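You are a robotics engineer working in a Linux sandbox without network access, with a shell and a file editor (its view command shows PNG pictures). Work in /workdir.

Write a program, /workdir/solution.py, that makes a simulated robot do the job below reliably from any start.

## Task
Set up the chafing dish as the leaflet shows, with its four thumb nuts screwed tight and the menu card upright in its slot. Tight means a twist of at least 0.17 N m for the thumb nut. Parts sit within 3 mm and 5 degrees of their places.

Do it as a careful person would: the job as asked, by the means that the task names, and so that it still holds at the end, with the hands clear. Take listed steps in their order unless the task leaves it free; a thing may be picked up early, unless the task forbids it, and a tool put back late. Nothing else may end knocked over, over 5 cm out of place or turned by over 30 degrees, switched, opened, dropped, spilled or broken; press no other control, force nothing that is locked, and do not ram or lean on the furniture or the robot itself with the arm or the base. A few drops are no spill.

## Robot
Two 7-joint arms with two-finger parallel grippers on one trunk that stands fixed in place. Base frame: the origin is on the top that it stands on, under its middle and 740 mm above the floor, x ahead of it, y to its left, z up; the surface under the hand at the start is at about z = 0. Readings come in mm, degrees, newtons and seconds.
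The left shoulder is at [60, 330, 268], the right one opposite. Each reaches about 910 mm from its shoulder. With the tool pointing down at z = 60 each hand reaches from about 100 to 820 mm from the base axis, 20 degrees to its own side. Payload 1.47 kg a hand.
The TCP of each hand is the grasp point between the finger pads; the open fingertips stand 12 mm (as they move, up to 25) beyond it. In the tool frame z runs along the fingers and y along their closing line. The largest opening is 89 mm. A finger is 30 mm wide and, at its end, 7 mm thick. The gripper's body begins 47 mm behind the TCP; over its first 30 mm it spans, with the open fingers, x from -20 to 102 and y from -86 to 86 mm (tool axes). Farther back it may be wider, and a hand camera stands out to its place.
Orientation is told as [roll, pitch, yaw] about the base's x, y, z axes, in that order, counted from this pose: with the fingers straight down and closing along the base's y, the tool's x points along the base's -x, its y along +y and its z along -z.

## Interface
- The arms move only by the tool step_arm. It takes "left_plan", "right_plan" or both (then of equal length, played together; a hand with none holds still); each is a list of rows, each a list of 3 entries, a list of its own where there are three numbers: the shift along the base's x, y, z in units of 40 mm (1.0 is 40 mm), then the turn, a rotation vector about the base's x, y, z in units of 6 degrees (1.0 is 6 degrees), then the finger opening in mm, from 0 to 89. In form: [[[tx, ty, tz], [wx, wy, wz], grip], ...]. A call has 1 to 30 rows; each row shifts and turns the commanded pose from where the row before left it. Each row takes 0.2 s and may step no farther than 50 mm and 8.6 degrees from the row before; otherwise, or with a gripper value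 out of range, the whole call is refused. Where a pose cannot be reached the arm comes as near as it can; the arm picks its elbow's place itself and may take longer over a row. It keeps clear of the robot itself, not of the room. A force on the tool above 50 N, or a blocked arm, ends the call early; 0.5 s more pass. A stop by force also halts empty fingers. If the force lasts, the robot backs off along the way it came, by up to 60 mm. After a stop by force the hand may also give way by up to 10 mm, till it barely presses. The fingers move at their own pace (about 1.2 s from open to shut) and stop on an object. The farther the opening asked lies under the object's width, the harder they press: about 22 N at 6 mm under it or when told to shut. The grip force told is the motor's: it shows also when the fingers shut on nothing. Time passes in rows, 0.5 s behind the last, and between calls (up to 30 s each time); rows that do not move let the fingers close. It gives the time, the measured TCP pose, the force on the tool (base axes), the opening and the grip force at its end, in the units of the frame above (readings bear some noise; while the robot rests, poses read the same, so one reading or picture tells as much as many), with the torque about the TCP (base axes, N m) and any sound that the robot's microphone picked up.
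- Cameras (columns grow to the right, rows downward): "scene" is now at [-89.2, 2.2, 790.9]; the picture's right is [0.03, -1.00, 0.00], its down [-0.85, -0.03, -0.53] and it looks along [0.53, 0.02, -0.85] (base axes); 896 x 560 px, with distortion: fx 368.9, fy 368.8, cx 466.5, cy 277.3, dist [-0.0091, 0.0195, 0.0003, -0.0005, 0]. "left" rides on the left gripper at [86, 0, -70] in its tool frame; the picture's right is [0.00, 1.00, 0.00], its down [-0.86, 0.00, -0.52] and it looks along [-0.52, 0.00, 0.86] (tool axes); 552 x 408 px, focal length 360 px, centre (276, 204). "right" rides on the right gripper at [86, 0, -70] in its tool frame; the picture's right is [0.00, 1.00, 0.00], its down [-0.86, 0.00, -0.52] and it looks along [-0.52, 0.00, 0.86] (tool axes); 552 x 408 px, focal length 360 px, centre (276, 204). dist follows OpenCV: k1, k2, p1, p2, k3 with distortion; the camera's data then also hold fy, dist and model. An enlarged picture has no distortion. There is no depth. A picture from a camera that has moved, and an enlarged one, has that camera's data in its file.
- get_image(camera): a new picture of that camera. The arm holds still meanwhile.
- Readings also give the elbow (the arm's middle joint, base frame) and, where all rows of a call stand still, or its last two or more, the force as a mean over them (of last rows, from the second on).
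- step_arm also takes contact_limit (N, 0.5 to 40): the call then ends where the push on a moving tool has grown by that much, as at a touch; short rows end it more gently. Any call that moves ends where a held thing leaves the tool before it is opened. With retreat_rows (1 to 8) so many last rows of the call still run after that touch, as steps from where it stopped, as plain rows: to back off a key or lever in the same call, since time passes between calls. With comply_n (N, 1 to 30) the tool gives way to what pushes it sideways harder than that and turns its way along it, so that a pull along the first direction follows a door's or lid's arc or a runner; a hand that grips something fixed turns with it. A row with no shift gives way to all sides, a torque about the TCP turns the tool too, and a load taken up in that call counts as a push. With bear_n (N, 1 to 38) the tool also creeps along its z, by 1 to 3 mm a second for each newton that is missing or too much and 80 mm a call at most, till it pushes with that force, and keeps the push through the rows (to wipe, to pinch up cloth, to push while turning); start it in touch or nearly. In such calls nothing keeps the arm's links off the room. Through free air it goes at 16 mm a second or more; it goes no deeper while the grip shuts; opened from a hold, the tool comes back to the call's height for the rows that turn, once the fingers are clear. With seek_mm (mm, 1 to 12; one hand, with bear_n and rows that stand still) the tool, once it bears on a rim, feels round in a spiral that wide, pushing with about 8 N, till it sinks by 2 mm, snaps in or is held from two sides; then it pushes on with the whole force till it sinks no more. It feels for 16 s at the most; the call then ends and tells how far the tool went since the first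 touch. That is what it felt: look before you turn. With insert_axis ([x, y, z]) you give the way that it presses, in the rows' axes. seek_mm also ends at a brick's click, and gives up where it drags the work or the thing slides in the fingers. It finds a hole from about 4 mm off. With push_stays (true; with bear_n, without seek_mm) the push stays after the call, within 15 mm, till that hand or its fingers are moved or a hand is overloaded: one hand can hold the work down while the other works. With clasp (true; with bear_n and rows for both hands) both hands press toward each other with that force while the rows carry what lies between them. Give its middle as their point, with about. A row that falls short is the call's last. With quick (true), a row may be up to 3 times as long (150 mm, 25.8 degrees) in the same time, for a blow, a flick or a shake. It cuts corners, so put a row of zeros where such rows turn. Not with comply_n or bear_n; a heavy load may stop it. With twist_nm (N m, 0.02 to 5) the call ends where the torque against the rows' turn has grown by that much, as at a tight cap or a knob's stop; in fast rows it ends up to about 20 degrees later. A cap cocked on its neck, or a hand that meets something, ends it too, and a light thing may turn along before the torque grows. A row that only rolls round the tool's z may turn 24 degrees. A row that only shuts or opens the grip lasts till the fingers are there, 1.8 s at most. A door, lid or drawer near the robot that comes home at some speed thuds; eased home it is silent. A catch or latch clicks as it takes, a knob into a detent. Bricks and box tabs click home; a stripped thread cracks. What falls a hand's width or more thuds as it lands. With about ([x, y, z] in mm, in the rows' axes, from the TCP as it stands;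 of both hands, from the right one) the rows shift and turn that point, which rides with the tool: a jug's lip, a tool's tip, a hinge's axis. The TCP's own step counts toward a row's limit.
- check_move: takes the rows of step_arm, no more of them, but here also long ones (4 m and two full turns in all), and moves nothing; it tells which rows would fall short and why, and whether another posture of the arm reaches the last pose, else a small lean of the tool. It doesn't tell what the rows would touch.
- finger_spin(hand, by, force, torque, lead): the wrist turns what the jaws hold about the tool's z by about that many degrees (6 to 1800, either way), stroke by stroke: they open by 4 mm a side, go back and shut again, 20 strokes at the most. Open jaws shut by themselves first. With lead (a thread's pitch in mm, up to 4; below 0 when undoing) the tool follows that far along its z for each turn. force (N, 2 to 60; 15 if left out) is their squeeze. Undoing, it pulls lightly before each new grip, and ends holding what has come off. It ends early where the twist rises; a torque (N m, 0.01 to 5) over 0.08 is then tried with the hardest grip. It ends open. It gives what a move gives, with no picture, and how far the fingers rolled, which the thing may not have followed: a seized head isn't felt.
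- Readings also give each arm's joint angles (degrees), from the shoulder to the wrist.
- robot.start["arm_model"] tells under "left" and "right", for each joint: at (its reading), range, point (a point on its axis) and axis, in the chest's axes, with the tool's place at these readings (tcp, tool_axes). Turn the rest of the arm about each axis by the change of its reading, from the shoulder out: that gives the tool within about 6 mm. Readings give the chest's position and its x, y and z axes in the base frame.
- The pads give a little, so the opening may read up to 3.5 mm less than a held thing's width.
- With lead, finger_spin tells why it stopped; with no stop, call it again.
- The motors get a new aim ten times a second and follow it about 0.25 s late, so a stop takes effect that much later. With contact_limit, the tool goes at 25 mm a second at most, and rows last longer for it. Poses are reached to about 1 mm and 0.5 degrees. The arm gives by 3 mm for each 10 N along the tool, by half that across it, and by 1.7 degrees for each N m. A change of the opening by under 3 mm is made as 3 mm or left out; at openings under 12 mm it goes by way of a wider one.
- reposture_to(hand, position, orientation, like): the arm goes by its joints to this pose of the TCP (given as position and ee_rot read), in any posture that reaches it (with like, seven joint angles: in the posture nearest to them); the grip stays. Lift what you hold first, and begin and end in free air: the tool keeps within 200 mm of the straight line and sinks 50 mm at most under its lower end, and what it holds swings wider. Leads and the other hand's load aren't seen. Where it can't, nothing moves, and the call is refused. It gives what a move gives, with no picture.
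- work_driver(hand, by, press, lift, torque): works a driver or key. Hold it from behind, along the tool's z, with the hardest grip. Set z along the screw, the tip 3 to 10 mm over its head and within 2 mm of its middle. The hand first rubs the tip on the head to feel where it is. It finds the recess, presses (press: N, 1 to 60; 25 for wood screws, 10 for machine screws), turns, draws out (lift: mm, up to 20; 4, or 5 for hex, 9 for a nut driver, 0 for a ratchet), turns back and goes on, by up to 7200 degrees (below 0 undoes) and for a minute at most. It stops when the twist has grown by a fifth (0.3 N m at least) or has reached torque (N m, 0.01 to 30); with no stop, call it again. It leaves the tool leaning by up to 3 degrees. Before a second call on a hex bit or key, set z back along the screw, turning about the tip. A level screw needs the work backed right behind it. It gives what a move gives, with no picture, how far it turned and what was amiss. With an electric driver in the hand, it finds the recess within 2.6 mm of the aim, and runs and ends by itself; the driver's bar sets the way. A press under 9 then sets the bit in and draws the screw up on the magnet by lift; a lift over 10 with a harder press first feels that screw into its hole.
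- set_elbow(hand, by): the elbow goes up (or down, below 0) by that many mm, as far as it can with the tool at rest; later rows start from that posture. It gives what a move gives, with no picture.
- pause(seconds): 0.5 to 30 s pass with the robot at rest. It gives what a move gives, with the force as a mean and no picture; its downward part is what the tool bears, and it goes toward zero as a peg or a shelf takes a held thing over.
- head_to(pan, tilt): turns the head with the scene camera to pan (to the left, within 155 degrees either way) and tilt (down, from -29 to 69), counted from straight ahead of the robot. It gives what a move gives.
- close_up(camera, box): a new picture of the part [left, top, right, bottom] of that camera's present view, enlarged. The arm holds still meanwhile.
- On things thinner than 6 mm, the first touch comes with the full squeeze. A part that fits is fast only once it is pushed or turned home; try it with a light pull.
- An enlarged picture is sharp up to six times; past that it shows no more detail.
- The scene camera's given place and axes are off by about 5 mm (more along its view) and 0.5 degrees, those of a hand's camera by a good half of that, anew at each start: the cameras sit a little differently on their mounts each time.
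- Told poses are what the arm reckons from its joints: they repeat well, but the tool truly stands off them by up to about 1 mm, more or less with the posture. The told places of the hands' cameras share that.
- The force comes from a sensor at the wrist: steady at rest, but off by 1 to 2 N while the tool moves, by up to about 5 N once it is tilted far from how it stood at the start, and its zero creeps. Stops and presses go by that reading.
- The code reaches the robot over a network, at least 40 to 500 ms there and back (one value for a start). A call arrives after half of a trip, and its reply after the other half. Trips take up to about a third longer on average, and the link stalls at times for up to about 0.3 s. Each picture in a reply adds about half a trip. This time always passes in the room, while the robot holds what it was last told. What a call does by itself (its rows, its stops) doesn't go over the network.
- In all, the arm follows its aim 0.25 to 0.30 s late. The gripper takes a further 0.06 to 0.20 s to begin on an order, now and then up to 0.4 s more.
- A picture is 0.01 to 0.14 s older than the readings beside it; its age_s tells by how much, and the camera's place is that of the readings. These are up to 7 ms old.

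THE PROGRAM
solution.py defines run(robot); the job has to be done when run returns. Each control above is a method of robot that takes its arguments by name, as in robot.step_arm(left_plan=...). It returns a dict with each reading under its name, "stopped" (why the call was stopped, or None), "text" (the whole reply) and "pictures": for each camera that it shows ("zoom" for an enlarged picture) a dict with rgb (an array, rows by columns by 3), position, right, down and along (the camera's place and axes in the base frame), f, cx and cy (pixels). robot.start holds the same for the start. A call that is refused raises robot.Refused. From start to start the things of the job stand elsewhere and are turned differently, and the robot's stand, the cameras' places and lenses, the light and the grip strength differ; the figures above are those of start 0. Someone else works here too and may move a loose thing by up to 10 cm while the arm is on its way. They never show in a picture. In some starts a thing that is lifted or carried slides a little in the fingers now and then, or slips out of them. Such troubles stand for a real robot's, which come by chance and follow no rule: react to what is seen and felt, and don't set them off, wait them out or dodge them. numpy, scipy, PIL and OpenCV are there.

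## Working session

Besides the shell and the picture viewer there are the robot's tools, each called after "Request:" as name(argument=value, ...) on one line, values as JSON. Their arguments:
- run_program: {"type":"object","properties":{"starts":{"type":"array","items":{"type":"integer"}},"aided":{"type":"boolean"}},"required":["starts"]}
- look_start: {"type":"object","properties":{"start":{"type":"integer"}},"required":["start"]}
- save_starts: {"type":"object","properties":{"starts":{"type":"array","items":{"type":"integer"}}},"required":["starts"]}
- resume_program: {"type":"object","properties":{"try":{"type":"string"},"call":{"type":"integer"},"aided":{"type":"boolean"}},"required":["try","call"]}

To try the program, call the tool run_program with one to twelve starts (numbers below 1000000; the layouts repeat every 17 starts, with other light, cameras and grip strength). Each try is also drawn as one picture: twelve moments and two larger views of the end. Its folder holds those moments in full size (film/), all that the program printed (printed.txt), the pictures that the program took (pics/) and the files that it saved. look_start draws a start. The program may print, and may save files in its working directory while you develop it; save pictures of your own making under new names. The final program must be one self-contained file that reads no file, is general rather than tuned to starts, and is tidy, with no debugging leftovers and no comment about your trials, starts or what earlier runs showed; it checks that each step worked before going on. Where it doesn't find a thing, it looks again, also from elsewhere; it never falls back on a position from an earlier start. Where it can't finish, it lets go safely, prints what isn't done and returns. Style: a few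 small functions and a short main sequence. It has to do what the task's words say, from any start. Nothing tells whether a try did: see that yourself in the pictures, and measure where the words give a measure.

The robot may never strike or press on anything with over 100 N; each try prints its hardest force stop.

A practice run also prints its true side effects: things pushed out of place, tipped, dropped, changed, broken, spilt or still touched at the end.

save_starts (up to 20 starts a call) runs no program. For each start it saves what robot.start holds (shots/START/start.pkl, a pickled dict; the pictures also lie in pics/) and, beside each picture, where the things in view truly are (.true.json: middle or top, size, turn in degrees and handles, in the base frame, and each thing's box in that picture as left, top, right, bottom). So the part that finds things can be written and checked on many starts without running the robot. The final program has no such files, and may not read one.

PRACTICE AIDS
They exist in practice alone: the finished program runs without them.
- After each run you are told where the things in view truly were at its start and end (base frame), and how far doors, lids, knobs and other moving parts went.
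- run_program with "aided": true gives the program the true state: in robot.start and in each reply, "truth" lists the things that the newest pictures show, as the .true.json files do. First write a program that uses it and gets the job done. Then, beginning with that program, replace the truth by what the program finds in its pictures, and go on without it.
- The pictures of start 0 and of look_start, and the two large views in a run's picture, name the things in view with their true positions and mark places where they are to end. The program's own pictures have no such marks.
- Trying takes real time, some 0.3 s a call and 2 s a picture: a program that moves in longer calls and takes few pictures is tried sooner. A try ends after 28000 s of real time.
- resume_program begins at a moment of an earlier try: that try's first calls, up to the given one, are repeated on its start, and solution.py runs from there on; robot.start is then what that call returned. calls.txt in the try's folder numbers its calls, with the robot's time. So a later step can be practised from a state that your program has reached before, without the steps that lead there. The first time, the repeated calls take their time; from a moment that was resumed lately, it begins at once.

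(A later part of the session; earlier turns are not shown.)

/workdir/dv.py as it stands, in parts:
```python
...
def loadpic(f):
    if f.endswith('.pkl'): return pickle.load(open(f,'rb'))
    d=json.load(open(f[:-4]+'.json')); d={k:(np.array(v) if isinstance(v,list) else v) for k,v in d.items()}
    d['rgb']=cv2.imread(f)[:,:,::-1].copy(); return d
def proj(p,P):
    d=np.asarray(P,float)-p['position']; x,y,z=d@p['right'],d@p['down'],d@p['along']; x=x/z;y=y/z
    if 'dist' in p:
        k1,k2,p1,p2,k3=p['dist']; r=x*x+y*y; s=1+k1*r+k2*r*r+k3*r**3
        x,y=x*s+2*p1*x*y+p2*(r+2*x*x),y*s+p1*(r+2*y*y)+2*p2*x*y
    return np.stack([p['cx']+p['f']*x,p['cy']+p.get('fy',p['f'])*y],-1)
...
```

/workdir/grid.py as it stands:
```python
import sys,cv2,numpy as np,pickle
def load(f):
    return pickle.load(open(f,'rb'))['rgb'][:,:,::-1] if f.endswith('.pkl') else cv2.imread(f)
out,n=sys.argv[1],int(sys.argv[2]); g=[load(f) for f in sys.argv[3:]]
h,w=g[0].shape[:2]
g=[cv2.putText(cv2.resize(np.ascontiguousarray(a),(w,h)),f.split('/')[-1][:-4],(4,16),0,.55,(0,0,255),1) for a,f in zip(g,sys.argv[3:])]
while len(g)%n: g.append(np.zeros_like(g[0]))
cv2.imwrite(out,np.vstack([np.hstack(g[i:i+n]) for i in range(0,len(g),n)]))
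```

```bash
cd /workdir; cat > core.py <<'E'
import numpy as np, cv2, pickle, time
from scipy.spatial.transform import Rotation as Rot
LINKS = np.array([[0, 0, 0], [0, 0, 293], [52.5, 0, 0], [-77.5, 0, 342.5], [0, 0, 0], [-76, 0, 97], [0, 0, 150]])
LIMITS = np.array([[-175, 175], [-116, 118], [-175, 175], [-3, 181], [-175, 175], [-95, 178], [-175, 175]])
DOWN = np.diag([-1., 1, -1, 1])
def pose(x=0, y=0, z=0, yaw=0, pitch=0, roll=0):
    T = np.eye(4)
    T[:3, :3] = Rot.from_euler('xyz', [roll, pitch, yaw], degrees=True).as_matrix()
    T[:3, 3] = x, y, z
    return T
def frames(hand, q):
    side = 1 if hand == 'right' else -1
    T = np.eye(4); T[:3, 3] = 60, -330 * side, 268
    out = []
    for i, a in enumerate(np.radians(q)):
        c, s = np.cos(a), np.sin(a)
        step = np.eye(4)
        step[:3, :3] = [[c, 0, s], [0, 1, 0], [-s, 0, c]] if i % 2 else [[c, -s * side, 0], [s * side, c, 0], [0, 0, 1]]
        T = T @ step
        out.append(T)
        T = T.copy(); T[:3, 3] += T[:3, :3] @ LINKS[i]
    return np.array(out + [T @ np.diag([-1., -1, 1, 1])])
def ik(hand, T, j3=0):
    side = 1 if hand == 'right' else -1
    d = T[:3, 3] - 247*T[:3,2] - [60, -330 * side, 0]
    az = np.degrees(np.arctan2(d[1], d[0])); yaw = np.degrees(np.arctan2(-T[0, 1], T[1, 1]))
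    q = np.array([side * az - j3*.8, 10, j3, 100, 0, 70, side * (180 - (yaw - az) % 360)], float)
    free = [0, 1, 3, 4, 5, 6]
    for _ in range(40):
        F = frames(hand, q)
        err = np.r_[T[:3, 3] - F[7, :3, 3], 200 * cv2.Rodrigues(T[:3, :3] @ F[7, :3, :3].T)[0].ravel()]
        if abs(err).max() < .05:
            q[6]=(q[6]+180)%360-180
            return q
        axes = np.array([F[i, :3, 1] if i % 2 else side * F[i, :3, 2] for i in free])
        J = np.vstack([np.cross(axes, F[7, :3, 3] - F[free, :3, 3]).T, 200 * axes.T])
        dq = np.degrees(np.linalg.solve(J.T @ J + 4 * np.eye(6), J.T @ err))
        q[free] += dq * min(1, 25 / abs(dq).max())
def euler(T): return Rot.from_matrix((T@DOWN)[:3,:3]).as_euler('xyz',degrees=True)
def tool(st,h): return pose(*st[h+'_position'],*st[h+'_ee_rot'][::-1])@DOWN
def hop(robot,h,T,j3=0):
    q=ik(h,T,j3); t=time.time()
    if q is None: print('no ik',h,T[:3,3]); return
    try: r=robot.reposture_to(hand=h,position=T[:3,3].tolist(),orientation=euler(T).tolist(),like=q.tolist())
    except robot.Refused as e: print('refused',e); return
    print(h,T[:3,3].round(1),euler(T).round(1),q.round(0),'->',r['time'],r[h+'_position'],r[h+'_ee_rot'],r[h+'_joint angles'],r['stopped'],round(time.time()-t,1))
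    return r
CAM=np.eye(4); CAM[:3,:4]=np.array([[0,1,0],[-.8563,0,-.5165],[-.5165,0,.8563],[86,0,-70]]).T
def view(p,dist,yaw,lean=0):
    """tool pose whose camera looks at p from dist, lean=0 straight down"""
    R=pose(yaw=yaw,pitch=31.1-lean)@DOWN@CAM
    R[:3,3]=np.array(p)-dist*R[:3,2]
    return R@np.linalg.inv(CAM)
E
cat > solution.py <<'E'
import sys; sys.path.insert(0,'/workdir')
from core import *
def snap(robot,h,r,name,box=None):
    p=robot.get_image(camera=h)['pictures'][h] if box is None else robot.close_up(camera=h,box=box)['pictures']['zoom']
    p=dict(p); p['state']={k:v for k,v in r.items() if k not in('pictures','text')}
    pickle.dump(p,open(name+'.pkl','wb'))
def run(robot):
    r=hop(robot,'right',pose(350,-600,420,yaw=-90)@DOWN)
    print(r['text'])
    s=robot.start['pictures']['scene']
    C=np.eye(4); C[:3,:4]=np.array([s['right'],s['down'],s['along'],s['position']]).T
    # gripper broadside to the scene camera
    for name,X in (('a',[0,0,1]),('b',[0,1,0])):
        Z=np.array([1,0,0]); T=np.eye(4); T[:3,:4]=np.array([X,np.cross(Z,X),Z,[60,0,480]]).T; T=C@T
        r=hop(robot,'left',T) or hop(robot,'left',T,40) or hop(robot,'left',T,-40)
        if r:
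          for g in (89,26,4):
            r=robot.step_arm(left_plan=[[[0,0,0],[0,0,0],g]])
            snap(robot,'scene',r,f'grip_{name}{g}',[380,200,560,355])
          snap(robot,'scene',r,f'wrist_{name}',[150,130,600,420])
          r=robot.step_arm(left_plan=[[[0,0,0],[0,0,0],89]])
    r=hop(robot,'left',pose(300,600,350,yaw=120)@DOWN)
    snap(robot,'scene',r,'scene')
    for i,(p,d,yaw,lean) in enumerate([((525,-119,0),400,138,31),((525,-119,0),400,228,15),((525,-119,0),400,-42,31),((525,-119,0),400,90,31),((600,-200,0),260,138,31),((450,-30,0),260,-60,31),((590,-50,0),260,228,10),((684,-392,0),400,180,0),((684,-392,0),380,100,20),((684,-392,0),380,-90,20),((860,-290,0),420,180,0),((800,-230,0),300,180,-5),((710,-30,60),260,200,0),((620,30,30),260,140,10)]):
        r=hop(robot,'right',view(p,d,yaw,lean))
        if r: snap(robot,'right',r,f'r{i}')
    r=hop(robot,'right',pose(350,-600,420,yaw=-90)@DOWN)
    for i,(p,d,yaw,lean) in enumerate([((500,-90,0),400,138,20),((480,-70,0),400,48,31),((480,-70,0),400,228,31),((500,190,0),240,138,31),((384,290,20),260,138,31),((384,290,20),260,228,31),((384,120,0),260,138,31),((384,120,0),260,48,31),((288,21,60),260,138,31),((288,21,60),260,48,31),((573,68,30),230,138,31),((573,68,30),230,234,10),((680,-10,60),260,138,0)]):
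        r=hop(robot,'left',view(p,d,yaw,lean))
        if r: snap(robot,'left',r,f'l{i}')
E
python3 - <<'E'
import sys; sys.path.insert(0,'/workdir')
from core import *
for p,d,yaw,lean in [((525,-119,0),400,138,31),((525,-119,0),400,228,15),((525,-119,0),400,-42,31),((525,-119,0),400,90,31),((600,-200,0),260,138,31),((450,-30,0),260,-60,31),((590,-50,0),260,228,10),((684,-392,0),400,180,0),((684,-392,0),380,100,20),((684,-392,0),380,-90,20),((860,-290,0),420,180,0),((800,-230,0),300,180,-5),((710,-30,60),260,200,0),((620,30,30),260,140,10)]:
    T=view(p,d,yaw,lean); t=time.time(); q=ik('right',T); print(T[:3,3].round(),None if q is None else q.round(),time.time()-t)
E
```

```text
[ 614. -199.  273.] [13. 18.  0. 86. -0. 76. 55.] 0.0008137226104736328
[552. -89. 295.] [ 24.   2.   0. 108.   8.  55. -28.] 0.0004780292510986328
[436. -39. 273.] [  38.   -0.    0.  110.    0.   70. -100.] 0.0003209114074707031
[ 525. -239.  273.] [ 11.  -1.   0. 110.  -0.  70. 101.] 0.0003199577331542969
[ 636. -232.  153.] [10. 26.  0. 95. -0. 59. 52.] 0.00041604042053222656
[426.  12. 153.] [ 43.  11.   0. 117.   0.  53. -77.] 0.0004210472106933594
[583. -57. 160.] [ 26.  16.   0. 116.  16.  30. -34.] 0.0005066394805908203
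[ 647. -392.  296.] [ -7.   1.   0. 117.   7.  31. -12.] 0.0004527568817138672
[ 694. -450.  272.] [ -7.  33.   0.  65. -11.  78.  75.] 0.0004107952117919922
[ 684. -333.  272.] [ -4.  32.   0.  66.  11.  83. -96.] 0.00041103363037109375
[ 822. -290.  316.] [ 3. 38.  0. 62. -2. 49.  4.] 0.000518798828125
[ 746. -230.  192.] [  8.  26.   0. 104. -18.  15.  24.] 0.0006117820739746094
[675. -43. 216.] [ 25.  22.   0. 102.  -7.  25.  11.] 0.0005249977111816406
[612.  36. 190.] [ 40.  38.   0.  73. -23.  67.  89.] 0.00040793418884277344
```

Request:
run_program(starts=[0])

```text
start 0: the program ran to its end; ended at 134 s after 76 calls; force stops 0; side effects: none; picture: runs/006_start0/film.png
truly, at the start (base frame, mm): burner tray middle [525.0, -119.0, 17.0], turned 138.0 degrees; square leg middle [771.0, -76.0, 66.0], turned 144.0 degrees; square leg middle [731.0, -46.0, 66.0], turned 144.0 degrees; square leg middle [690.0, -17.0, 66.0], turned 144.0 degrees; square leg middle [650.0, 12.0, 66.0], turned 144.0 degrees; fuel can middle [405.0, 251.0, 21.0], turned 129.0 degrees; fuel can middle [367.0, 343.0, 21.0], turned 127.0 degrees; pan frame middle [891.0, -307.0, 6.0], turned 139.0 degrees; water pan middle [684.0, -392.0, 35.0], turned 133.0 degrees; food dish middle [288.0, 21.0, 32.0], turned -149.0 degrees; dish lid middle [384.0, 120.0, 16.0], turned -129.0 degrees; food dish middle [148.0, 149.0, 32.0], turned -139.0 degrees; dish lid middle [268.0, 235.0, 16.0], turned -139.0 degrees; menu card middle [573.0, 68.0, 33.0], turned 144.0 degrees; thumb nut middle [526.0, 179.0, 10.0], turned 131.0 degrees; thumb nut middle [485.0, 224.0, 10.0], turned 153.0 degrees
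truly, at the end (base frame, mm): burner tray middle [525.0, -119.0, 17.0], turned 138.0 degrees; square leg middle [771.0, -76.0, 66.0], turned 144.0 degrees; square leg middle [731.0, -46.0, 66.0], turned 144.0 degrees; square leg middle [690.0, -17.0, 66.0], turned 144.0 degrees; square leg middle [650.0, 12.0, 66.0], turned 144.0 degrees; fuel can middle [405.0, 251.0, 21.0], turned 129.0 degrees; fuel can middle [367.0, 343.0, 21.0], turned 127.0 degrees; pan frame middle [891.0, -307.0, 6.0], turned 139.0 degrees; water pan middle [684.0, -392.0, 35.0], turned 133.0 degrees; food dish middle [288.0, 21.0, 32.0], turned -149.0 degrees; dish lid middle [384.0, 120.0, 16.0], turned -129.0 degrees; food dish middle [148.0, 149.0, 32.0], turned -139.0 degrees; dish lid middle [268.0, 235.0, 16.0], turned -139.0 degrees; menu card middle [573.0, 68.0, 33.0], turned 144.0 degrees; thumb nut middle [526.0, 179.0, 10.0], turned 131.0 degrees; thumb nut middle [485.0, 224.0, 10.0], turned 153.0 degrees
.2] [-38.4, -13.5, -3.8, 99.4, -1.0, 93.9, -131.9] None 4.6
left [ 549.  -134.1  290.6] [  0.   11.1 138. ] [44. 33.  0. 65. -0. 71.  2.] -> 91.2 [548.4, -134.5, 290.1] [0.0, 10.9, 138.0] [42.8, 32.9, 1.4, 64.5, -1.2, 71.7, 2.1] None 3.2
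left [ 399.6 -159.3  272.7] [ 0.   0.1 48. ] [ 55.  24.   0.  77.   0.  78. -77.] -> 94.2 [399.4, -158.7, 272.2] [0.0, 0.1, 48.0] [53.3, 24.3, 2.5, 77.6, -1.0, 78.2, -76.2] None 2.4
left [560.4  19.3 272.7] [ 0.00e+00  1.00e-01 -1.32e+02] [32. 23.  0. 80. -0. 78. 80.] -> 98.7 [560.6, 19.1, 272.7] [-0.1, 0.1, -131.8] [32.4, 22.9, -0.7, 79.5, 0.2, 77.7, 79.9] None 3.3
left [528.  164.8 135.6] [0.00e+00 1.00e-01 1.38e+02] [ 19.  11.   0. 119.   0.  50. -23.] -> 102.2 [528.0, 164.8, 135.4] [0.0, 0.1, 137.8] [17.3, 11.3, 2.2, 119.1, -0.5, 49.5, -22.4] None 2.4
left [419.7 257.9 172.7] [0.00e+00 1.00e-01 1.38e+02] [ 11. -16.   0. 143.   0.  53. -31.] -> 105.0 [420.8, 257.0, 173.3] [0.0, 0.1, 137.9] [12.9, -15.7, -1.4, 142.7, -0.5, 52.9, -30.3] None 1.8
left [416.1 325.7 172.7] [ 0.00e+00  1.00e-01 -1.32e+02] [  1. -18.   0. 145.  -0.  53.  49.] -> 108.8 [416.8, 324.9, 172.6] [0.1, 0.1, -132.1] [-0.4, -17.9, 1.2, 144.8, 0.5, 53.0, 48.3] None 2.4
left [419.7  87.9 152.7] [0.00e+00 1.00e-01 1.38e+02] [ 34.  -1.   0. 132.   0.  50.  -8.] -> 112.2 [420.0, 88.8, 152.6] [0.3, 0.1, 137.9] [32.2, -1.3, 1.5, 131.7, 0.4, 49.6, -8.6] None 2.1
left [351.9  84.3 152.7] [ 0.   0.1 48. ] [ 40. -11.   0. 142.   0.  49. -92.] -> 115.5 [352.1, 85.1, 153.2] [-0.2, 0.0, 48.3] [38.7, -11.1, 1.3, 142.1, 0.4, 48.9, -92.1] None 2.0
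left [323.7 -11.1 212.7] [0.00e+00 1.00e-01 1.38e+02] [ 52.  -6.   0. 127.  -0.  60.  10.] -> 119.0 [323.9, -10.5, 212.6] [-0.1, 0.3, 137.8] [50.7, -6.6, 1.6, 126.9, 0.0, 59.4, 10.1] None 2.3
left [255.9 -14.7 212.7] [ 0.   0.1 48. ] [ 60. -13.   0. 133.   0.  60. -72.] -> 122.1 [255.7, -13.8, 212.4] [-0.1, 0.1, 48.2] [59.2, -13.2, 1.0, 133.5, 0.3, 59.5, -71.7] None 2.5
left [597.2  46.2 157. ] [0.00e+00 1.00e-01 1.38e+02] [ 28.  30.   0.  88.   0.  62. -14.] -> 124.7 [598.0, 46.9, 156.9] [0.0, -0.1, 137.9] [28.2, 30.3, -0.5, 87.3, 0.3, 62.5, -14.5] None 2.1
left [564.1  55.8 160.2] [   0.    21.1 -126. ] [ 36.  23.   0.  99. -25.  60. 103.] -> 128.6 [564.2, 56.8, 160.2] [-0.3, 21.2, -126.1] [36.7, 23.5, -1.1, 99.1, -24.2, 59.9, 102.4] None 2.9
left [652.1  15.1 215.6] [  0.   31.1 138. ] [ 27.  21.   0. 103.  17.  27. -29.] -> 133.4 [652.1, 14.6, 215.8] [0.2, 31.2, 138.0] [26.7, 21.5, 0.3, 102.7, 17.7, 26.6, -28.9] None 4.9
```

```bash
cd /workdir; R=runs/006_start0; head -42 $R/printed.txt | cut -c1-220; ls $R/*.pkl | xargs -n1 basename | tr '\n' ' '; python3 - <<'E'
from dv import *; from core import *
rows=[]
for n in 'ab':
    row=[]
    for g in (89,4):
        p=loadpic(f'runs/006_start0/grip_{n}{g}.pkl' if g==89 else f'runs/006_start0/wrist_{n}.pkl'); T=tool(p['state'],'left'); s=1.6
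        Z,A=np.meshgrid(np.arange(-340*s,40*s)/s,np.arange(-120*s,120*s)/s)
        P=T[:3,3]+Z[...,None]*T[:3,2]+A[...,None]*T[:3,1 if n=='a' else 0]
        uv=(proj(p,P)-.5).astype('f'); im=cv2.remap(p['rgb'],uv[...,0],uv[...,1],cv2.INTER_CUBIC)[:,:,::-1].copy()
        im=(255*(im/255)**.6).astype('u1')
        for z in range(-340,40,10):
            for a in range(-120,120,10): cv2.circle(im,(int((z+340)*s),int((a+120)*s)),2 if z%50==0 and a%50==0 else 0,(0,0,255),-1)
        row.append(im)
    rows.append(np.hstack(row))
cv2.imwrite('v/a.png',np.vstack(rows))
E
```

```text
right [ 350. -600.  420.] [  0.   0. -90.] [ -43.  -13.    0.   99.   -0.   94. -133.] -> 3.0 [350.1, -599.8, 419.9] [0.1, -0.1, -89.8] [-40.0, -13.3, -2.4, 99.3, -0.6, 93.9, -132.6] None 2.8
time: 3.0
left_position: [364.9, 143.4, 330.0]
left_ee_rot: [0.0, 0.0, 0.1]
left_force: [0.1, 0.0, -0.1]
left_wrist_torque: [-0.01, 0.02, 0.0]
left_finger_gap: 88.8
left_finger_force: 0.0
left_joint angles: [44.3, -24.1, -10.3, 123.2, -4.2, 80.5, -144.3]
left_elbow: [14.9, 386.8, 557.0]
right_position: [350.1, -599.8, 419.9]
right_ee_rot: [0.1, -0.1, -89.8]
right_force: [0.1, 0.2, -0.2]
right_wrist_torque: [-0.03, 0.01, 0.0]
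right_finger_gap: 88.8
right_finger_force: 0.1
right_joint angles: [-40.0, -13.3, -2.4, 99.3, -0.6, 93.9, -132.6]
right_elbow: [45.9, -321.1, 564.8]
chest position: [0.0, 0.1, 268.1]
chest axes: [[1.0, -0.0001, 0.0], [0.0001, 1.0, 0.0], [0.0, 0.0, 1.0]]
head pan, tilt: [1.7, 58.0]
left [166.7 -50.2 383.7] [  90.   -58.  -178.3] [ 70. -54.   0. 163. 136.  27.   9.] -> 7.1 [166.5, -49.9, 383.5] [90.1, -57.9, -178.4] [68.5, -53.8, 1.2, 163.8, 135.1, 27.7, 10.4] None 3.6
left [166.7 -50.2 383.7] [-90.  -32.    1.7] [ 70. -54.   0. 163. 136.  27.  99.] -> 18.7 [166.5, -49.9, 383.5] [-90.0, -32.0, 1.7] [70.2, -53.7, -0.2, 163.5, 135.6, 26.7, 99.0] None 2.4
left [300. 600. 350.] [  0.   0. 120.] [ -48.  -23.    0.  119.    0.   83. -108.] -> 32.6 [299.7, 600.2, 349.8] [0.3, 0.1, 120.0] [-50.0, -22.3, 1.3, 118.9, 0.5, 83.7, -108.9] None 4.4
right [ 614.3 -199.4  272.7] [0.00e+00 1.00e-01 1.38e+02] [13. 18.  0. 86. -0. 76. 55.] -> 37.8 [614.2, -199.1, 272.7] [0.2, 0.0, 138.0] [13.0, 18.6, 0.4, 85.7, -0.2, 75.9, 55.4] None 5.2
right [552.  -89.1 295.3] [   0.    16.1 -132. ] [ 24.   2.   0. 108.   8.  55. -28.] -> 40.9 [552.4, -88.8, 295.2] [0.1, 16.0, -132.0] [18.5, 2.2, 5.5, 107.9, 7.5, 55.4, -27.6] None 2.8
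right [435.7 -38.6 272.7] [ -0.    0.1 -42. ] [  38.   -0.    0.  110.    0.   70. -100.] -> 43.8 [436.0, -38.6, 272.7] [0.1, 0.0, -42.1] [24.5, -0.4, 13.3, 110.0, 0.1, 70.3, -100.2] None 1.9
right [ 525.  -239.1  272.7] [ 0.   0.1 90. ] [ 11.  -1.   0. 110.  -0.  70. 101.] -> 49.3 [525.3, -239.1, 272.5] [0.2, -0.1, 90.0] [9.6, -0.4, 1.4, 110.1, 0.1, 70.6, 100.9] None 4.1
right [ 635.7 -232.1  152.7] [0.00e+00 1.00e-01 1.38e+02] [10. 26.  0. 95. -0. 59. 52.] -> 51.7 [635.6, -232.0, 152.1] [0.1, 0.1, 138.0] [9.6, 25.7, 0.2, 95.4, -0.3, 58.9, 51.8] None 1.8
right [426.   11.6 152.7] [  0.    0.1 -60. ] [ 43.  11.   0. 117.   0.  53. -77.] -> 55.8 [426.0, 11.5, 152.6] [-0.2, 0.2, -59.8] [40.0, 10.7, 3.1, 116.7, -0.4, 52.7, -76.9] None 2.8
right [583.4 -57.4 159.8] [   0.    21.1 -132. ] [ 26.  16.   0. 116.  16.  30. -34.] -> 58.1 [583.4, -57.8, 160.1] [0.0, 20.9, -132.1] [26.1, 15.6, -0.1, 115.8, 15.6, 30.0, -34.1] None 1.7
right [ 646.5 -392.   295.6] [  0.   31.1 180. ] [ -7.   1.   0. 117.   7.  31. -12.] -> 61.0 [647.7, -389.7, 295.4] [0.2, 31.2, -179.8] [-2.2, 1.4, -4.3, 116.5, 6.5, 31.2, -11.3] None 2.3
right [ 694.3 -450.1  271.8] [ -0.   11.1 100. ] [ -7.  33.   0.  65. -11.  78.  75.] -> 65.0 [694.2, -450.8, 272.0] [0.0, 11.2, 100.2] [-5.7, 33.0, -2.0, 65.7, -9.8, 78.1, 74.2] None 2.9
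right [ 684.  -333.   271.8] [  0.   11.1 -90. ] [ -4.  32.   0.  66.  11.  83. -96.] -> 69.8 [684.1, -332.9, 272.4] [0.0, 11.2, -90.2] [-5.9, 32.0, 2.2, 66.4, 10.0, 82.5, -95.2] None 3.7
right [ 822.5 -290.   315.6] [  0.   31.1 180. ] [ 3. 38.  0. 62. -2. 49.  4.] -> 73.3 [822.9, -289.8, 315.6] [-0.1, 31.1, 179.9] [4.3, 37.7, -1.4, 61.7, -1.2, 49.5, 4.1] None 2.6
right [ 745.6 -230.   191.6] [  0.   36.1 180. ] [  8.  26.   0. 104. -18.  15.  24.] -> 75.8 [745.4, -229.7, 191.6] [0.0, 36.1, -180.0] [8.8, 25.9, -0.7, 103.6, -17.6, 15.3, 23.7] None 1.5
right [674.8 -42.8 215.6] [   0.    31.1 -160. ] [ 25.  22.   0. 102.  -7.  25.  11.] -> 78.4 [675.5, -43.7, 215.1] [0.2, 31.0, -160.0] [25.3, 22.6, 0.0, 101.8, -7.1, 24.9, 11.0] None 1.7
right [612.4  36.4 189.8] [  0.   21.1 140. ] [ 40.  38.   0.  73. -23.  67.  89.] -> 82.2 [612.5, 36.3, 189.5] [-0.1, 21.0, 139.8] [40.7, 37.6, -0.8, 73.1, -21.9, 67.0, 88.4] None 2.7
right [ 350. -600.  420.] [  0.   0. -90.] [ -43.  -13.    0.   99.   -0.   94. -133.] -> 88.0 [349.3, -600.3, 420.3] [0.1, -0.2, -90.2] [-38.4, -13.5, -3.8, 99.4, -1.0, 93.9, -131.9] None 4.6
left [ 549.  -134.1  290.6] [  0.   11.1 138. ] [44. 33.  0. 65. -0. 71.  2.] -> 91.2 [548.4, -134.5, 290.1] [0.0, 10.9, 138.0] [42.8, 32.9, 1.4, 64.5, -1.2, 71.7, 2.1] None 3.2
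left [ 399.6 -159.3  272.7] [ 0.   0.1 48. ] [ 55.  24.   0.  77.   0.  78. -77.] -> 94.2 [399.4, -158.7, 272.2] [0.0, 0.1, 48.0] [53.3, 24.3, 2.5, 77.6, -1.0, 78.2, -76.2] None 2.4
left [560.4  19.3 272.7] [ 0.00e+00  1.00e-01 -1.32e+02] [32. 23.  0. 80. -0. 78. 80.] -> 98.7 [560.6, 19.1, 272.7] [-0.1, 0.1, -131.8] [32.4, 22.9, -0.7, 79.5, 0.2, 77.7, 79.9] None 3.3
grip_a26.pkl grip_a4.pkl grip_a89.pkl grip_b26.pkl grip_b4.pkl grip_b89.pkl l0.pkl l1.pkl l10.pkl l11.pkl l12.pkl l2.pkl l3.pkl l4.pkl l5.pkl l6.pkl l7.pkl l8.pkl l9.pkl r0.pkl r1.pkl r10.pkl r11.pkl r12.pkl r13.pkl r2.pkl r3.pkl r4.pkl r5.pkl r6.pkl r7.pkl r8.pkl r9.pkl scene.pkl wrist_a.pkl wrist_b.pkl 
```

View /workdir/v/a.png

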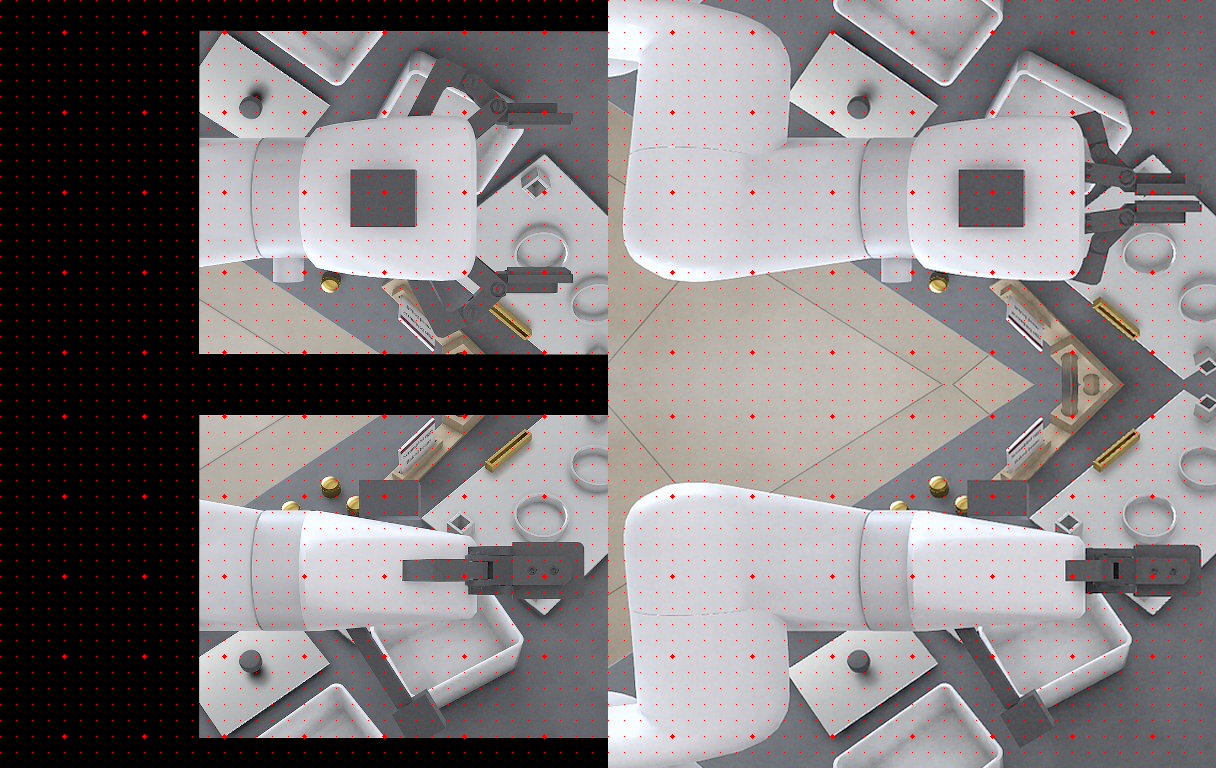

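```bash
cd /workdir; R=runs/006_start0; python3 grid.py v/a.png 3 $R/r{0,4,5,7,10,11,12,13,6}.pkl;  python3 grid.py v/b.png 3 $R/l{3,4,6,8,10,11}.pkl
```

```text
(no output)
```

View /workdir/v/a.png

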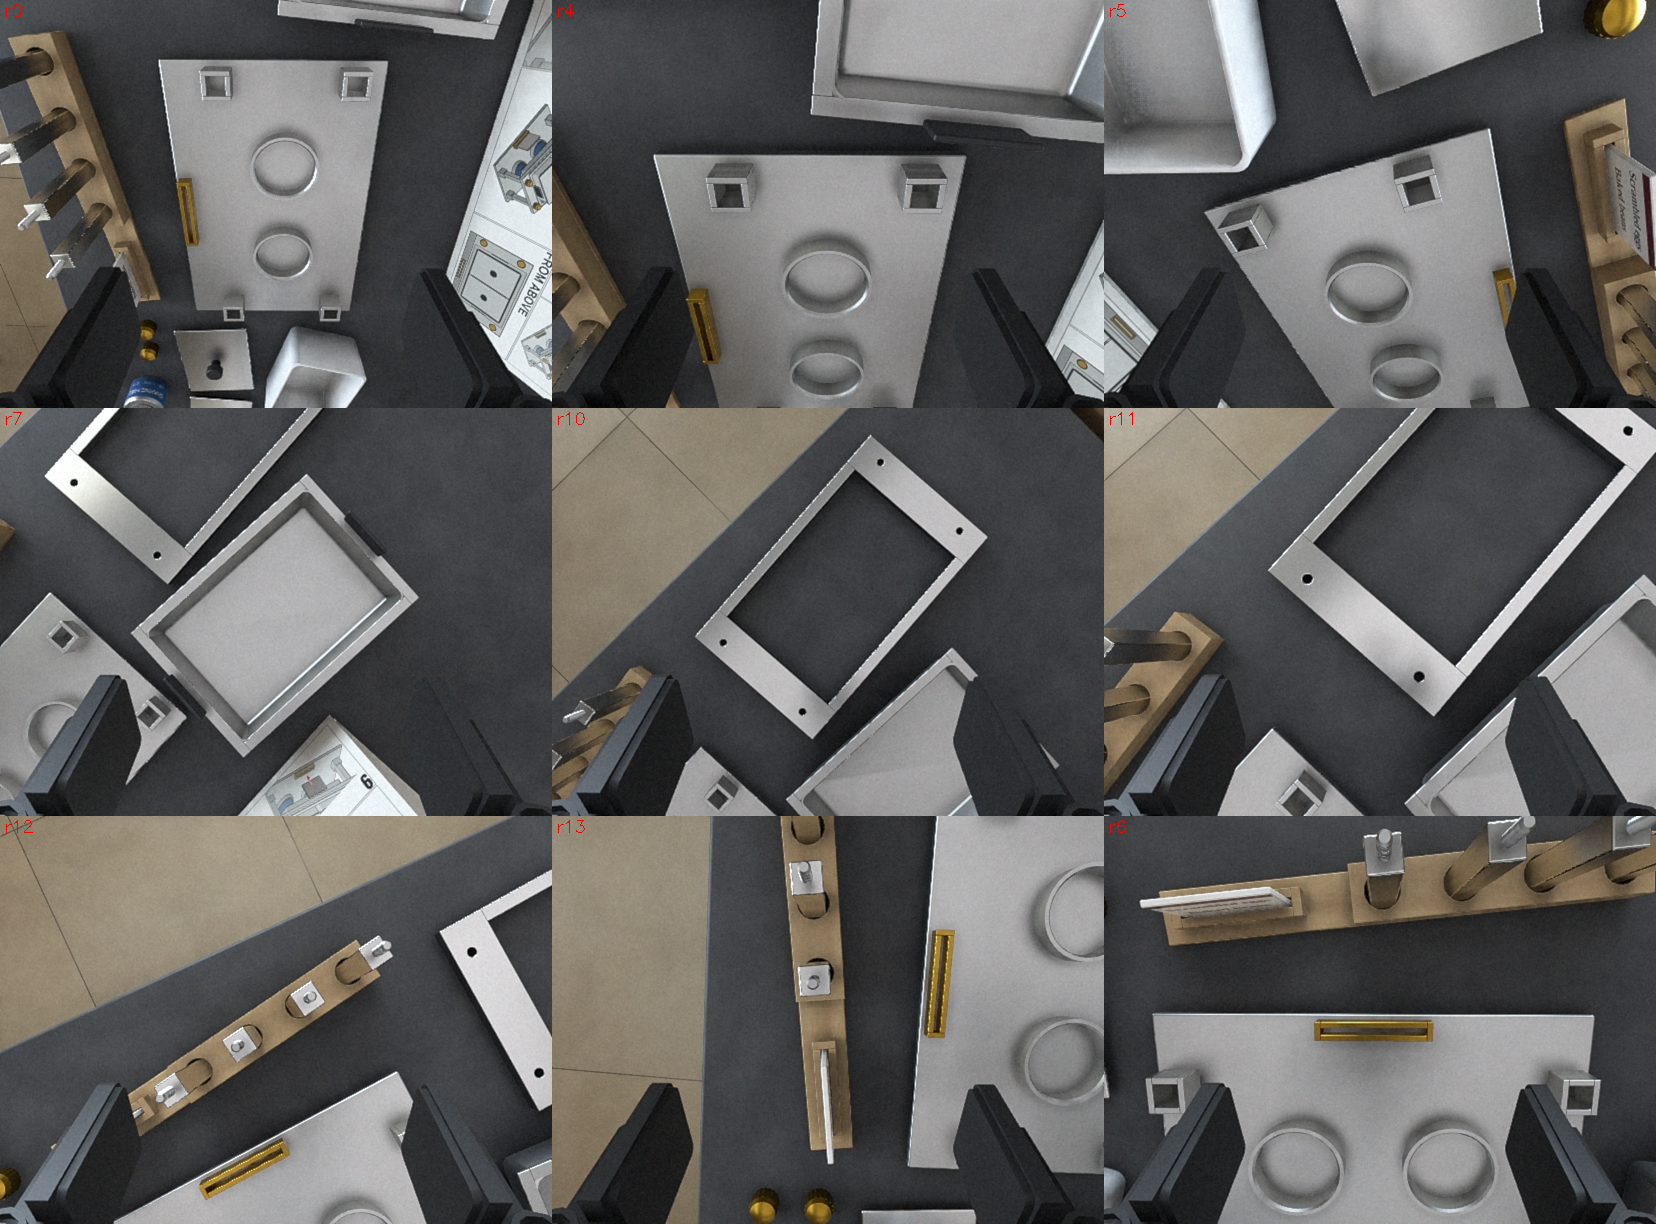

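View /workdir/v/b.png

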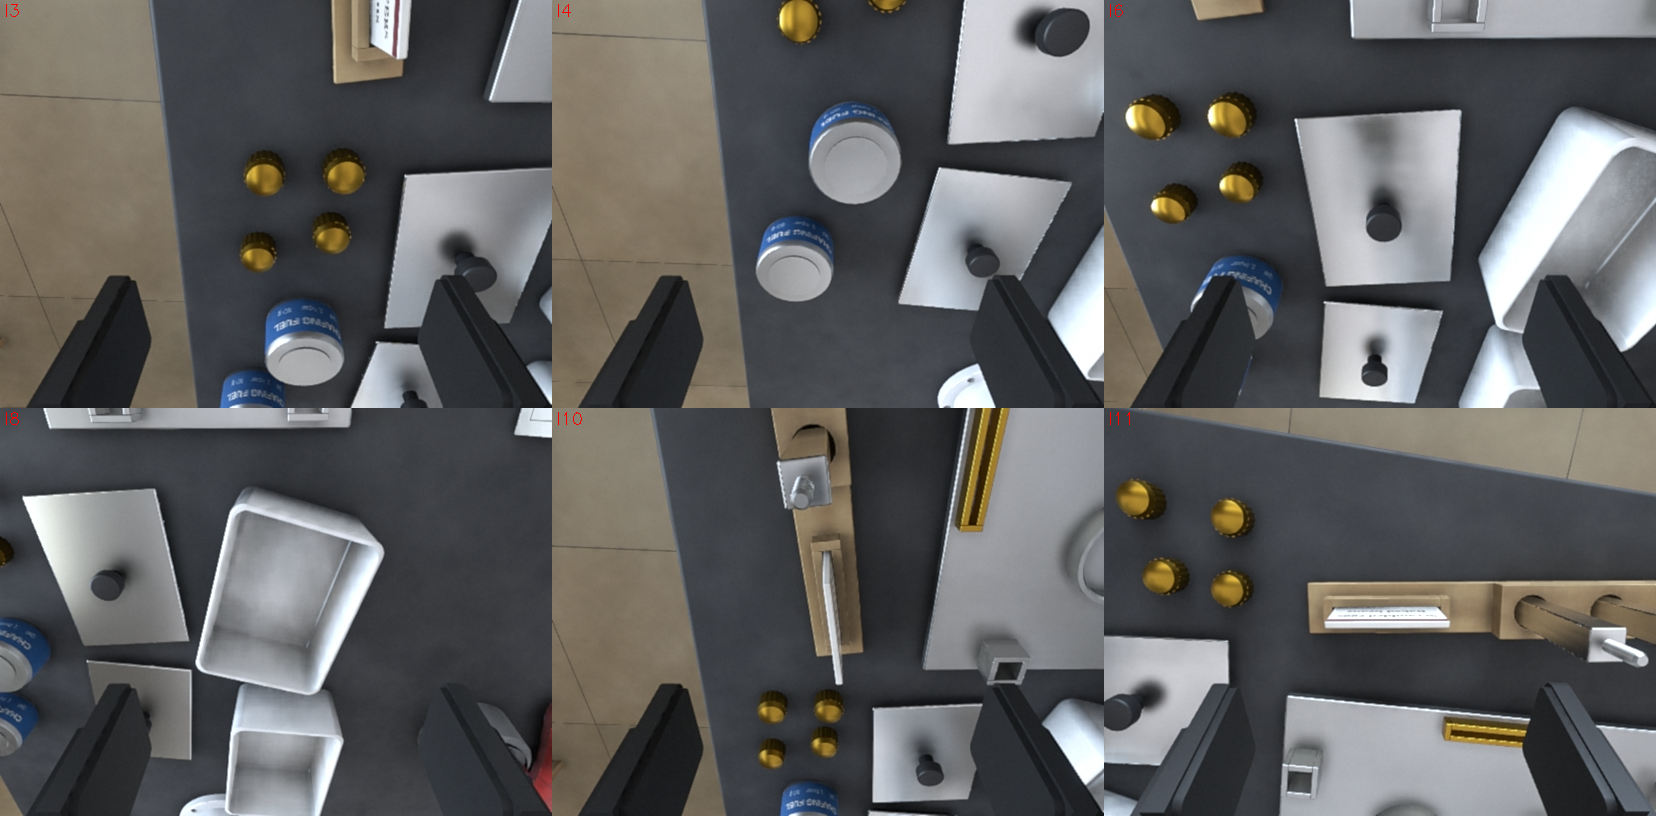

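```bash
cd /workdir; cat > meas.py <<'E'
from dv import *; from core import *
from scipy.optimize import least_squares
from scipy.ndimage import map_coordinates, gaussian_filter1d
def box(x,y,w,h,z,n=None,sign=0):
    c=np.array([[-w,-h],[w,-h],[w,h],[-w,h],[-w,-h]])/2+[x,y]; out=[]
    for a,b in zip(c,c[1:]):
        for t in np.linspace(.15,.85,n or 8): out.append([*(a+t*(b-a)),z,*((b-a)/np.linalg.norm(b-a)),0,sign])
    return out
def ring(x,y,r,z,n=24,sign=0):
    return [[x+r*np.cos(a),y+r*np.sin(a),z,-np.sin(a),np.cos(a),0,sign] for a in np.arange(n)*2*np.pi/n]
def se3(v):
    T=np.eye(4); T[:3,:3]=Rot.from_rotvec(np.radians(v[3:6])).as_matrix(); T[:3,3]=v[:3]; return T
def camT(p):
    T=np.eye(4); T[:3,:4]=np.array([p['right'],p['down'],p['along'],p['position']]).T; return T
def pj(p,C,P):
    d=(P-C[:3,3])@C[:3,:3]; return d[:,:2]/d[:,2:]*p['f']+[p['cx'],p['cy']]
def finger_mask(p):
    m=np.zeros(p['rgb'].shape[:2],'u1'); g=p.get('gap',89)/2
    for s in (-1,1):
        P=np.array([[x,s*y,z] for x in(-18,18) for y in (g-2,g+15) for z in(-40,15)],float)
        cv2.fillConvexPoly(m,cv2.convexHull(pj(p,CAM,P).astype('i4')),1)
    return m
def match(p,C,T,E,reach):
    P=E[:,:3]@T[:3,:3].T+T[:3,3]; uv=pj(p,C,P); t=pj(p,C,P+E[:,3:6]@T[:3,:3].T)-uv; t/=np.linalg.norm(t,axis=1)[:,None]; n=np.c_[t[:,1],-t[:,0]]
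    s=np.arange(-reach-2,reach+2.1,.5); g=p.setdefault('g',p['rgb'].astype('f').mean(2)); m=p.setdefault('m',finger_mask(p))
    S=uv[:,None,None]+s[None,:,None,None]*n[:,None,None]+np.array([-1.5,0,1.5])[None,None,:,None]*t[:,None,None]-.5
    prof=map_coordinates(g,[S[...,1],S[...,0]],order=1,mode='nearest').mean(2)
    d=gaussian_filter1d(prof,1.2,axis=1,order=1)*2
    d=np.where(E[:,6:]==0,abs(d),d*E[:,6:]); pk=(d>=np.roll(d,1,1))&(d>=np.roll(d,-1,1))&(abs(s)<=reach)
    k=(np.sqrt(np.maximum(d,0))*pk*np.exp(-.5*(s/reach*1.5)**2)).argmax(1).clip(1,len(s)-2); i=np.arange(len(k)); a,b,c=d[i,k-1],d[i,k],d[i,k+1]
    off=s[k]+.25*(a-c)/np.minimum(a-2*b+c,-1e-6)
    h,w=g.shape; ok=(uv[:,0]>4)&(uv[:,0]<w-4)&(uv[:,1]>4)&(uv[:,1]<h-4)&(b>2.5)&pk[i,k]
    ok&=m[uv[:,1].astype(int).clip(0,h-1),uv[:,0].astype(int).clip(0,w-1)]==0
    return ok,uv+off[:,None]*n,n
def bundle(pics,model,par,pose0,cal0=None,freecal=True,fixed=(),reaches=(10,6,4,3,2,2),show=None):
    names=[k for k in par if k not in fixed]; x=np.r_[pose0,[par[k] for k in names],np.zeros(6) if cal0 is None else cal0]; x0=x.copy()
    def un(x): return pose(x[0],x[1],0,x[2]),np.array(model(**{**par,**dict(zip(names,x[3:-6]))})),se3(x[-6:])
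    for reach in reaches:
        T,E,K=un(x); M=[match(p,camT(p)@K,T,E,reach) for p in pics]
        def res(x):
            T,E,K=un(x); P=E[:,:3]@T[:3,:3].T+T[:3,3]
            return np.concatenate([((pj(p,camT(p)@K,P)-q)*n).sum(1)[ok] for p,(ok,q,n) in zip(pics,M)]+[(x[-6:]-x0[-6:])*(np.array([.1,.1,.1,1,1,1]) if freecal else 100),(x[3:-6]-x0[3:-6])*(.02 if reach<7 else 2)])
        r=least_squares(res,x,loss='cauchy',f_scale=reach/5); x=r.x
    print('pose',x[:3].round(2),dict(zip(names,x[3:-6].round(2).tolist())),'cal',x[-6:].round(2),'med',np.median(abs(r.fun)).round(2),len(r.fun))
    if show:
        T,E,K=un(x); g=[]
        for p in pics:
            im=cv2.resize(p['rgb'][:,:,::-1],None,fx=1.5,fy=1.5,interpolation=cv2.INTER_CUBIC)
            for u,v in pj(p,camT(p)@K,E[:,:3]@T[:3,:3].T+T[:3,3])*1.5: cv2.circle(im,(int(u),int(v)),1,(0,0,255),-1)
            g.append(im)
        g+=[g[0]*0]*(len(g)%2); cv2.imwrite(show,np.vstack([np.hstack(g[i:i+2]) for i in range(0,min(len(g),4),2)]))
    return x
if __name__=='__main__':
    R='runs/006_start0/'; L=lambda *n:[loadpic(R+k+'.pkl') for k in n]
    def tray(zp,sx,sy,so,si,zs,oy,rx,ro,ri,zr,ky,kw,kh,kwi,khi,zk,W,H):
        E=box(0,0,W,H,zp,16,1)
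        for a in(-1,1):
            for b in(-1,1): E+=box(a*sx,oy+b*sy,so,so,zs,4)+box(a*sx,oy+b*sy,si,si,zs,4,-1)
            E+=ring(a*rx,oy,ro,zr)+ring(a*rx,oy,ri,zr)
        return E+box(0,ky,kw,kh,zk,5)
    par=dict(zp=4,sx=136,sy=59,so=25,si=17,zs=34,oy=12,rx=52,ro=34,ri=30,zr=16,ky=-92,kw=80,kh=13,kwi=72,khi=5,zk=16,W=310,H=202)
    x=bundle(L('r0','r1','r2','r3','r4','r5','r6','r13'),tray,par,[525,-119,138],fixed=('kwi','khi'),show='v/a.png'); cr=x[-6:]
    x=bundle(L('l0','l1','l2','l10','l11','l12'),tray,par,[525,-119,138],fixed=('kwi','khi')); cl=x[-6:]
    pickle.dump((cr,cl),open('cal0.pkl','wb'))
    def frame(W,H,w,h,z,hx,hy,r):
        E=box(0,0,W,H,z,16,1)+box(0,0,w,h,z,16,-1)
        for a in(-1,1):
            for b in(-1,1): E+=ring(a*hx,b*hy,r,z,10,-1)
        return E
    bundle(L('r10','r11','r7','r8','r9','r12'),frame,dict(W=306,H=178,w=222,h=154,z=12,hx=136,hy=59,r=4),[891,-307,139],cr,False)
    def pan(W,H,w,h,z): return box(0,0,W,H,z,16,1)+box(0,0,w,h,z,16,0)
    bundle(L('r7','r8','r9','r10','r11','r4'),pan,dict(W=236,H=166,w=212,h=142,z=50),[684,-392,133],cr,False,show='v/b.png')
    def dish(W,H,w,h,z): return box(0,0,W,H,z,16,0)+box(0,0,w,h,z,16,0)
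    bundle(L('l8','l9','l6','l7'),dish,dict(W=102,H=138,w=94,h=130,z=64),[288,21,-149],cl,False)
    def lid(W,H,z,r,zk): return box(0,0,W,H,z,16,1)+ring(0,0,r,zk,16,-1)
    bundle(L('l8','l9','l6','l7','l3'),lid,dict(W=100,H=138,z=6,r=11,zk=31),[384,120,-129],cl,False)
E
python3 meas.py
```

```text
pose [ 524.94 -118.36  138.09] {'zp': 11.33, 'sx': 136.76, 'sy': 59.9, 'so': 24.42, 'si': 16.45, 'zs': 33.99, 'oy': 11.11, 'rx': 54.86, 'ro': 30.46, 'ri': 30.46, 'zr': 23.67, 'ky': -92.33, 'kw': 80.26, 'kh': 16.97, 'zk': 13.36, 'W': 308.56, 'H': 201.39} cal [ 1.04  1.91 -2.17  0.41  0.09 -0.25] med 0.29 1879
pose [ 525.92 -118.51  138.22] {'zp': 10.49, 'sx': 137.25, 'sy': 60.09, 'so': 24.71, 'si': 16.39, 'zs': 33.05, 'oy': 11.1, 'rx': 54.21, 'ro': 31.88, 'ri': 31.88, 'zr': 21.61, 'ky': -92.94, 'kw': 79.7, 'kh': 17.38, 'zk': 11.56, 'W': 309.25, 'H': 202.55} cal [-3.81 -2.13  0.8  -0.34  0.08  0.1 ] med 0.25 1116
pose [ 890.9  -306.36  139.25] {'W': 306.08, 'H': 178.66, 'w': 223.54, 'h': 153.12, 'z': 11.61, 'hx': 136.84, 'hy': 59.98, 'r': 3.79} cal [ 1.04  1.91 -2.17  0.41  0.09 -0.25] med 0.13 618
pose [ 684.02 -391.1   132.66] {'W': 236.05, 'H': 166.69, 'w': 215.01, 'h': 144.31, 'z': 45.36} cal [ 1.04  1.91 -2.17  0.41  0.09 -0.25] med 0.16 465
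pose [ 289.78   22.69 -148.58] {'W': 98.24, 'H': 132.55, 'w': 98.24, 'h': 132.55, 'z': 66.55} cal [-3.81 -2.13  0.8  -0.56  0.08  0.1 ] med 0.08 295
pose [ 384.68  120.22 -128.77] {'W': 100.22, 'H': 137.64, 'z': 8.52, 'r': 11.86, 'zk': 28.18} cal [-3.81 -2.13  0.8  -0.19  0.08  0.1 ] med 0.21 345
```

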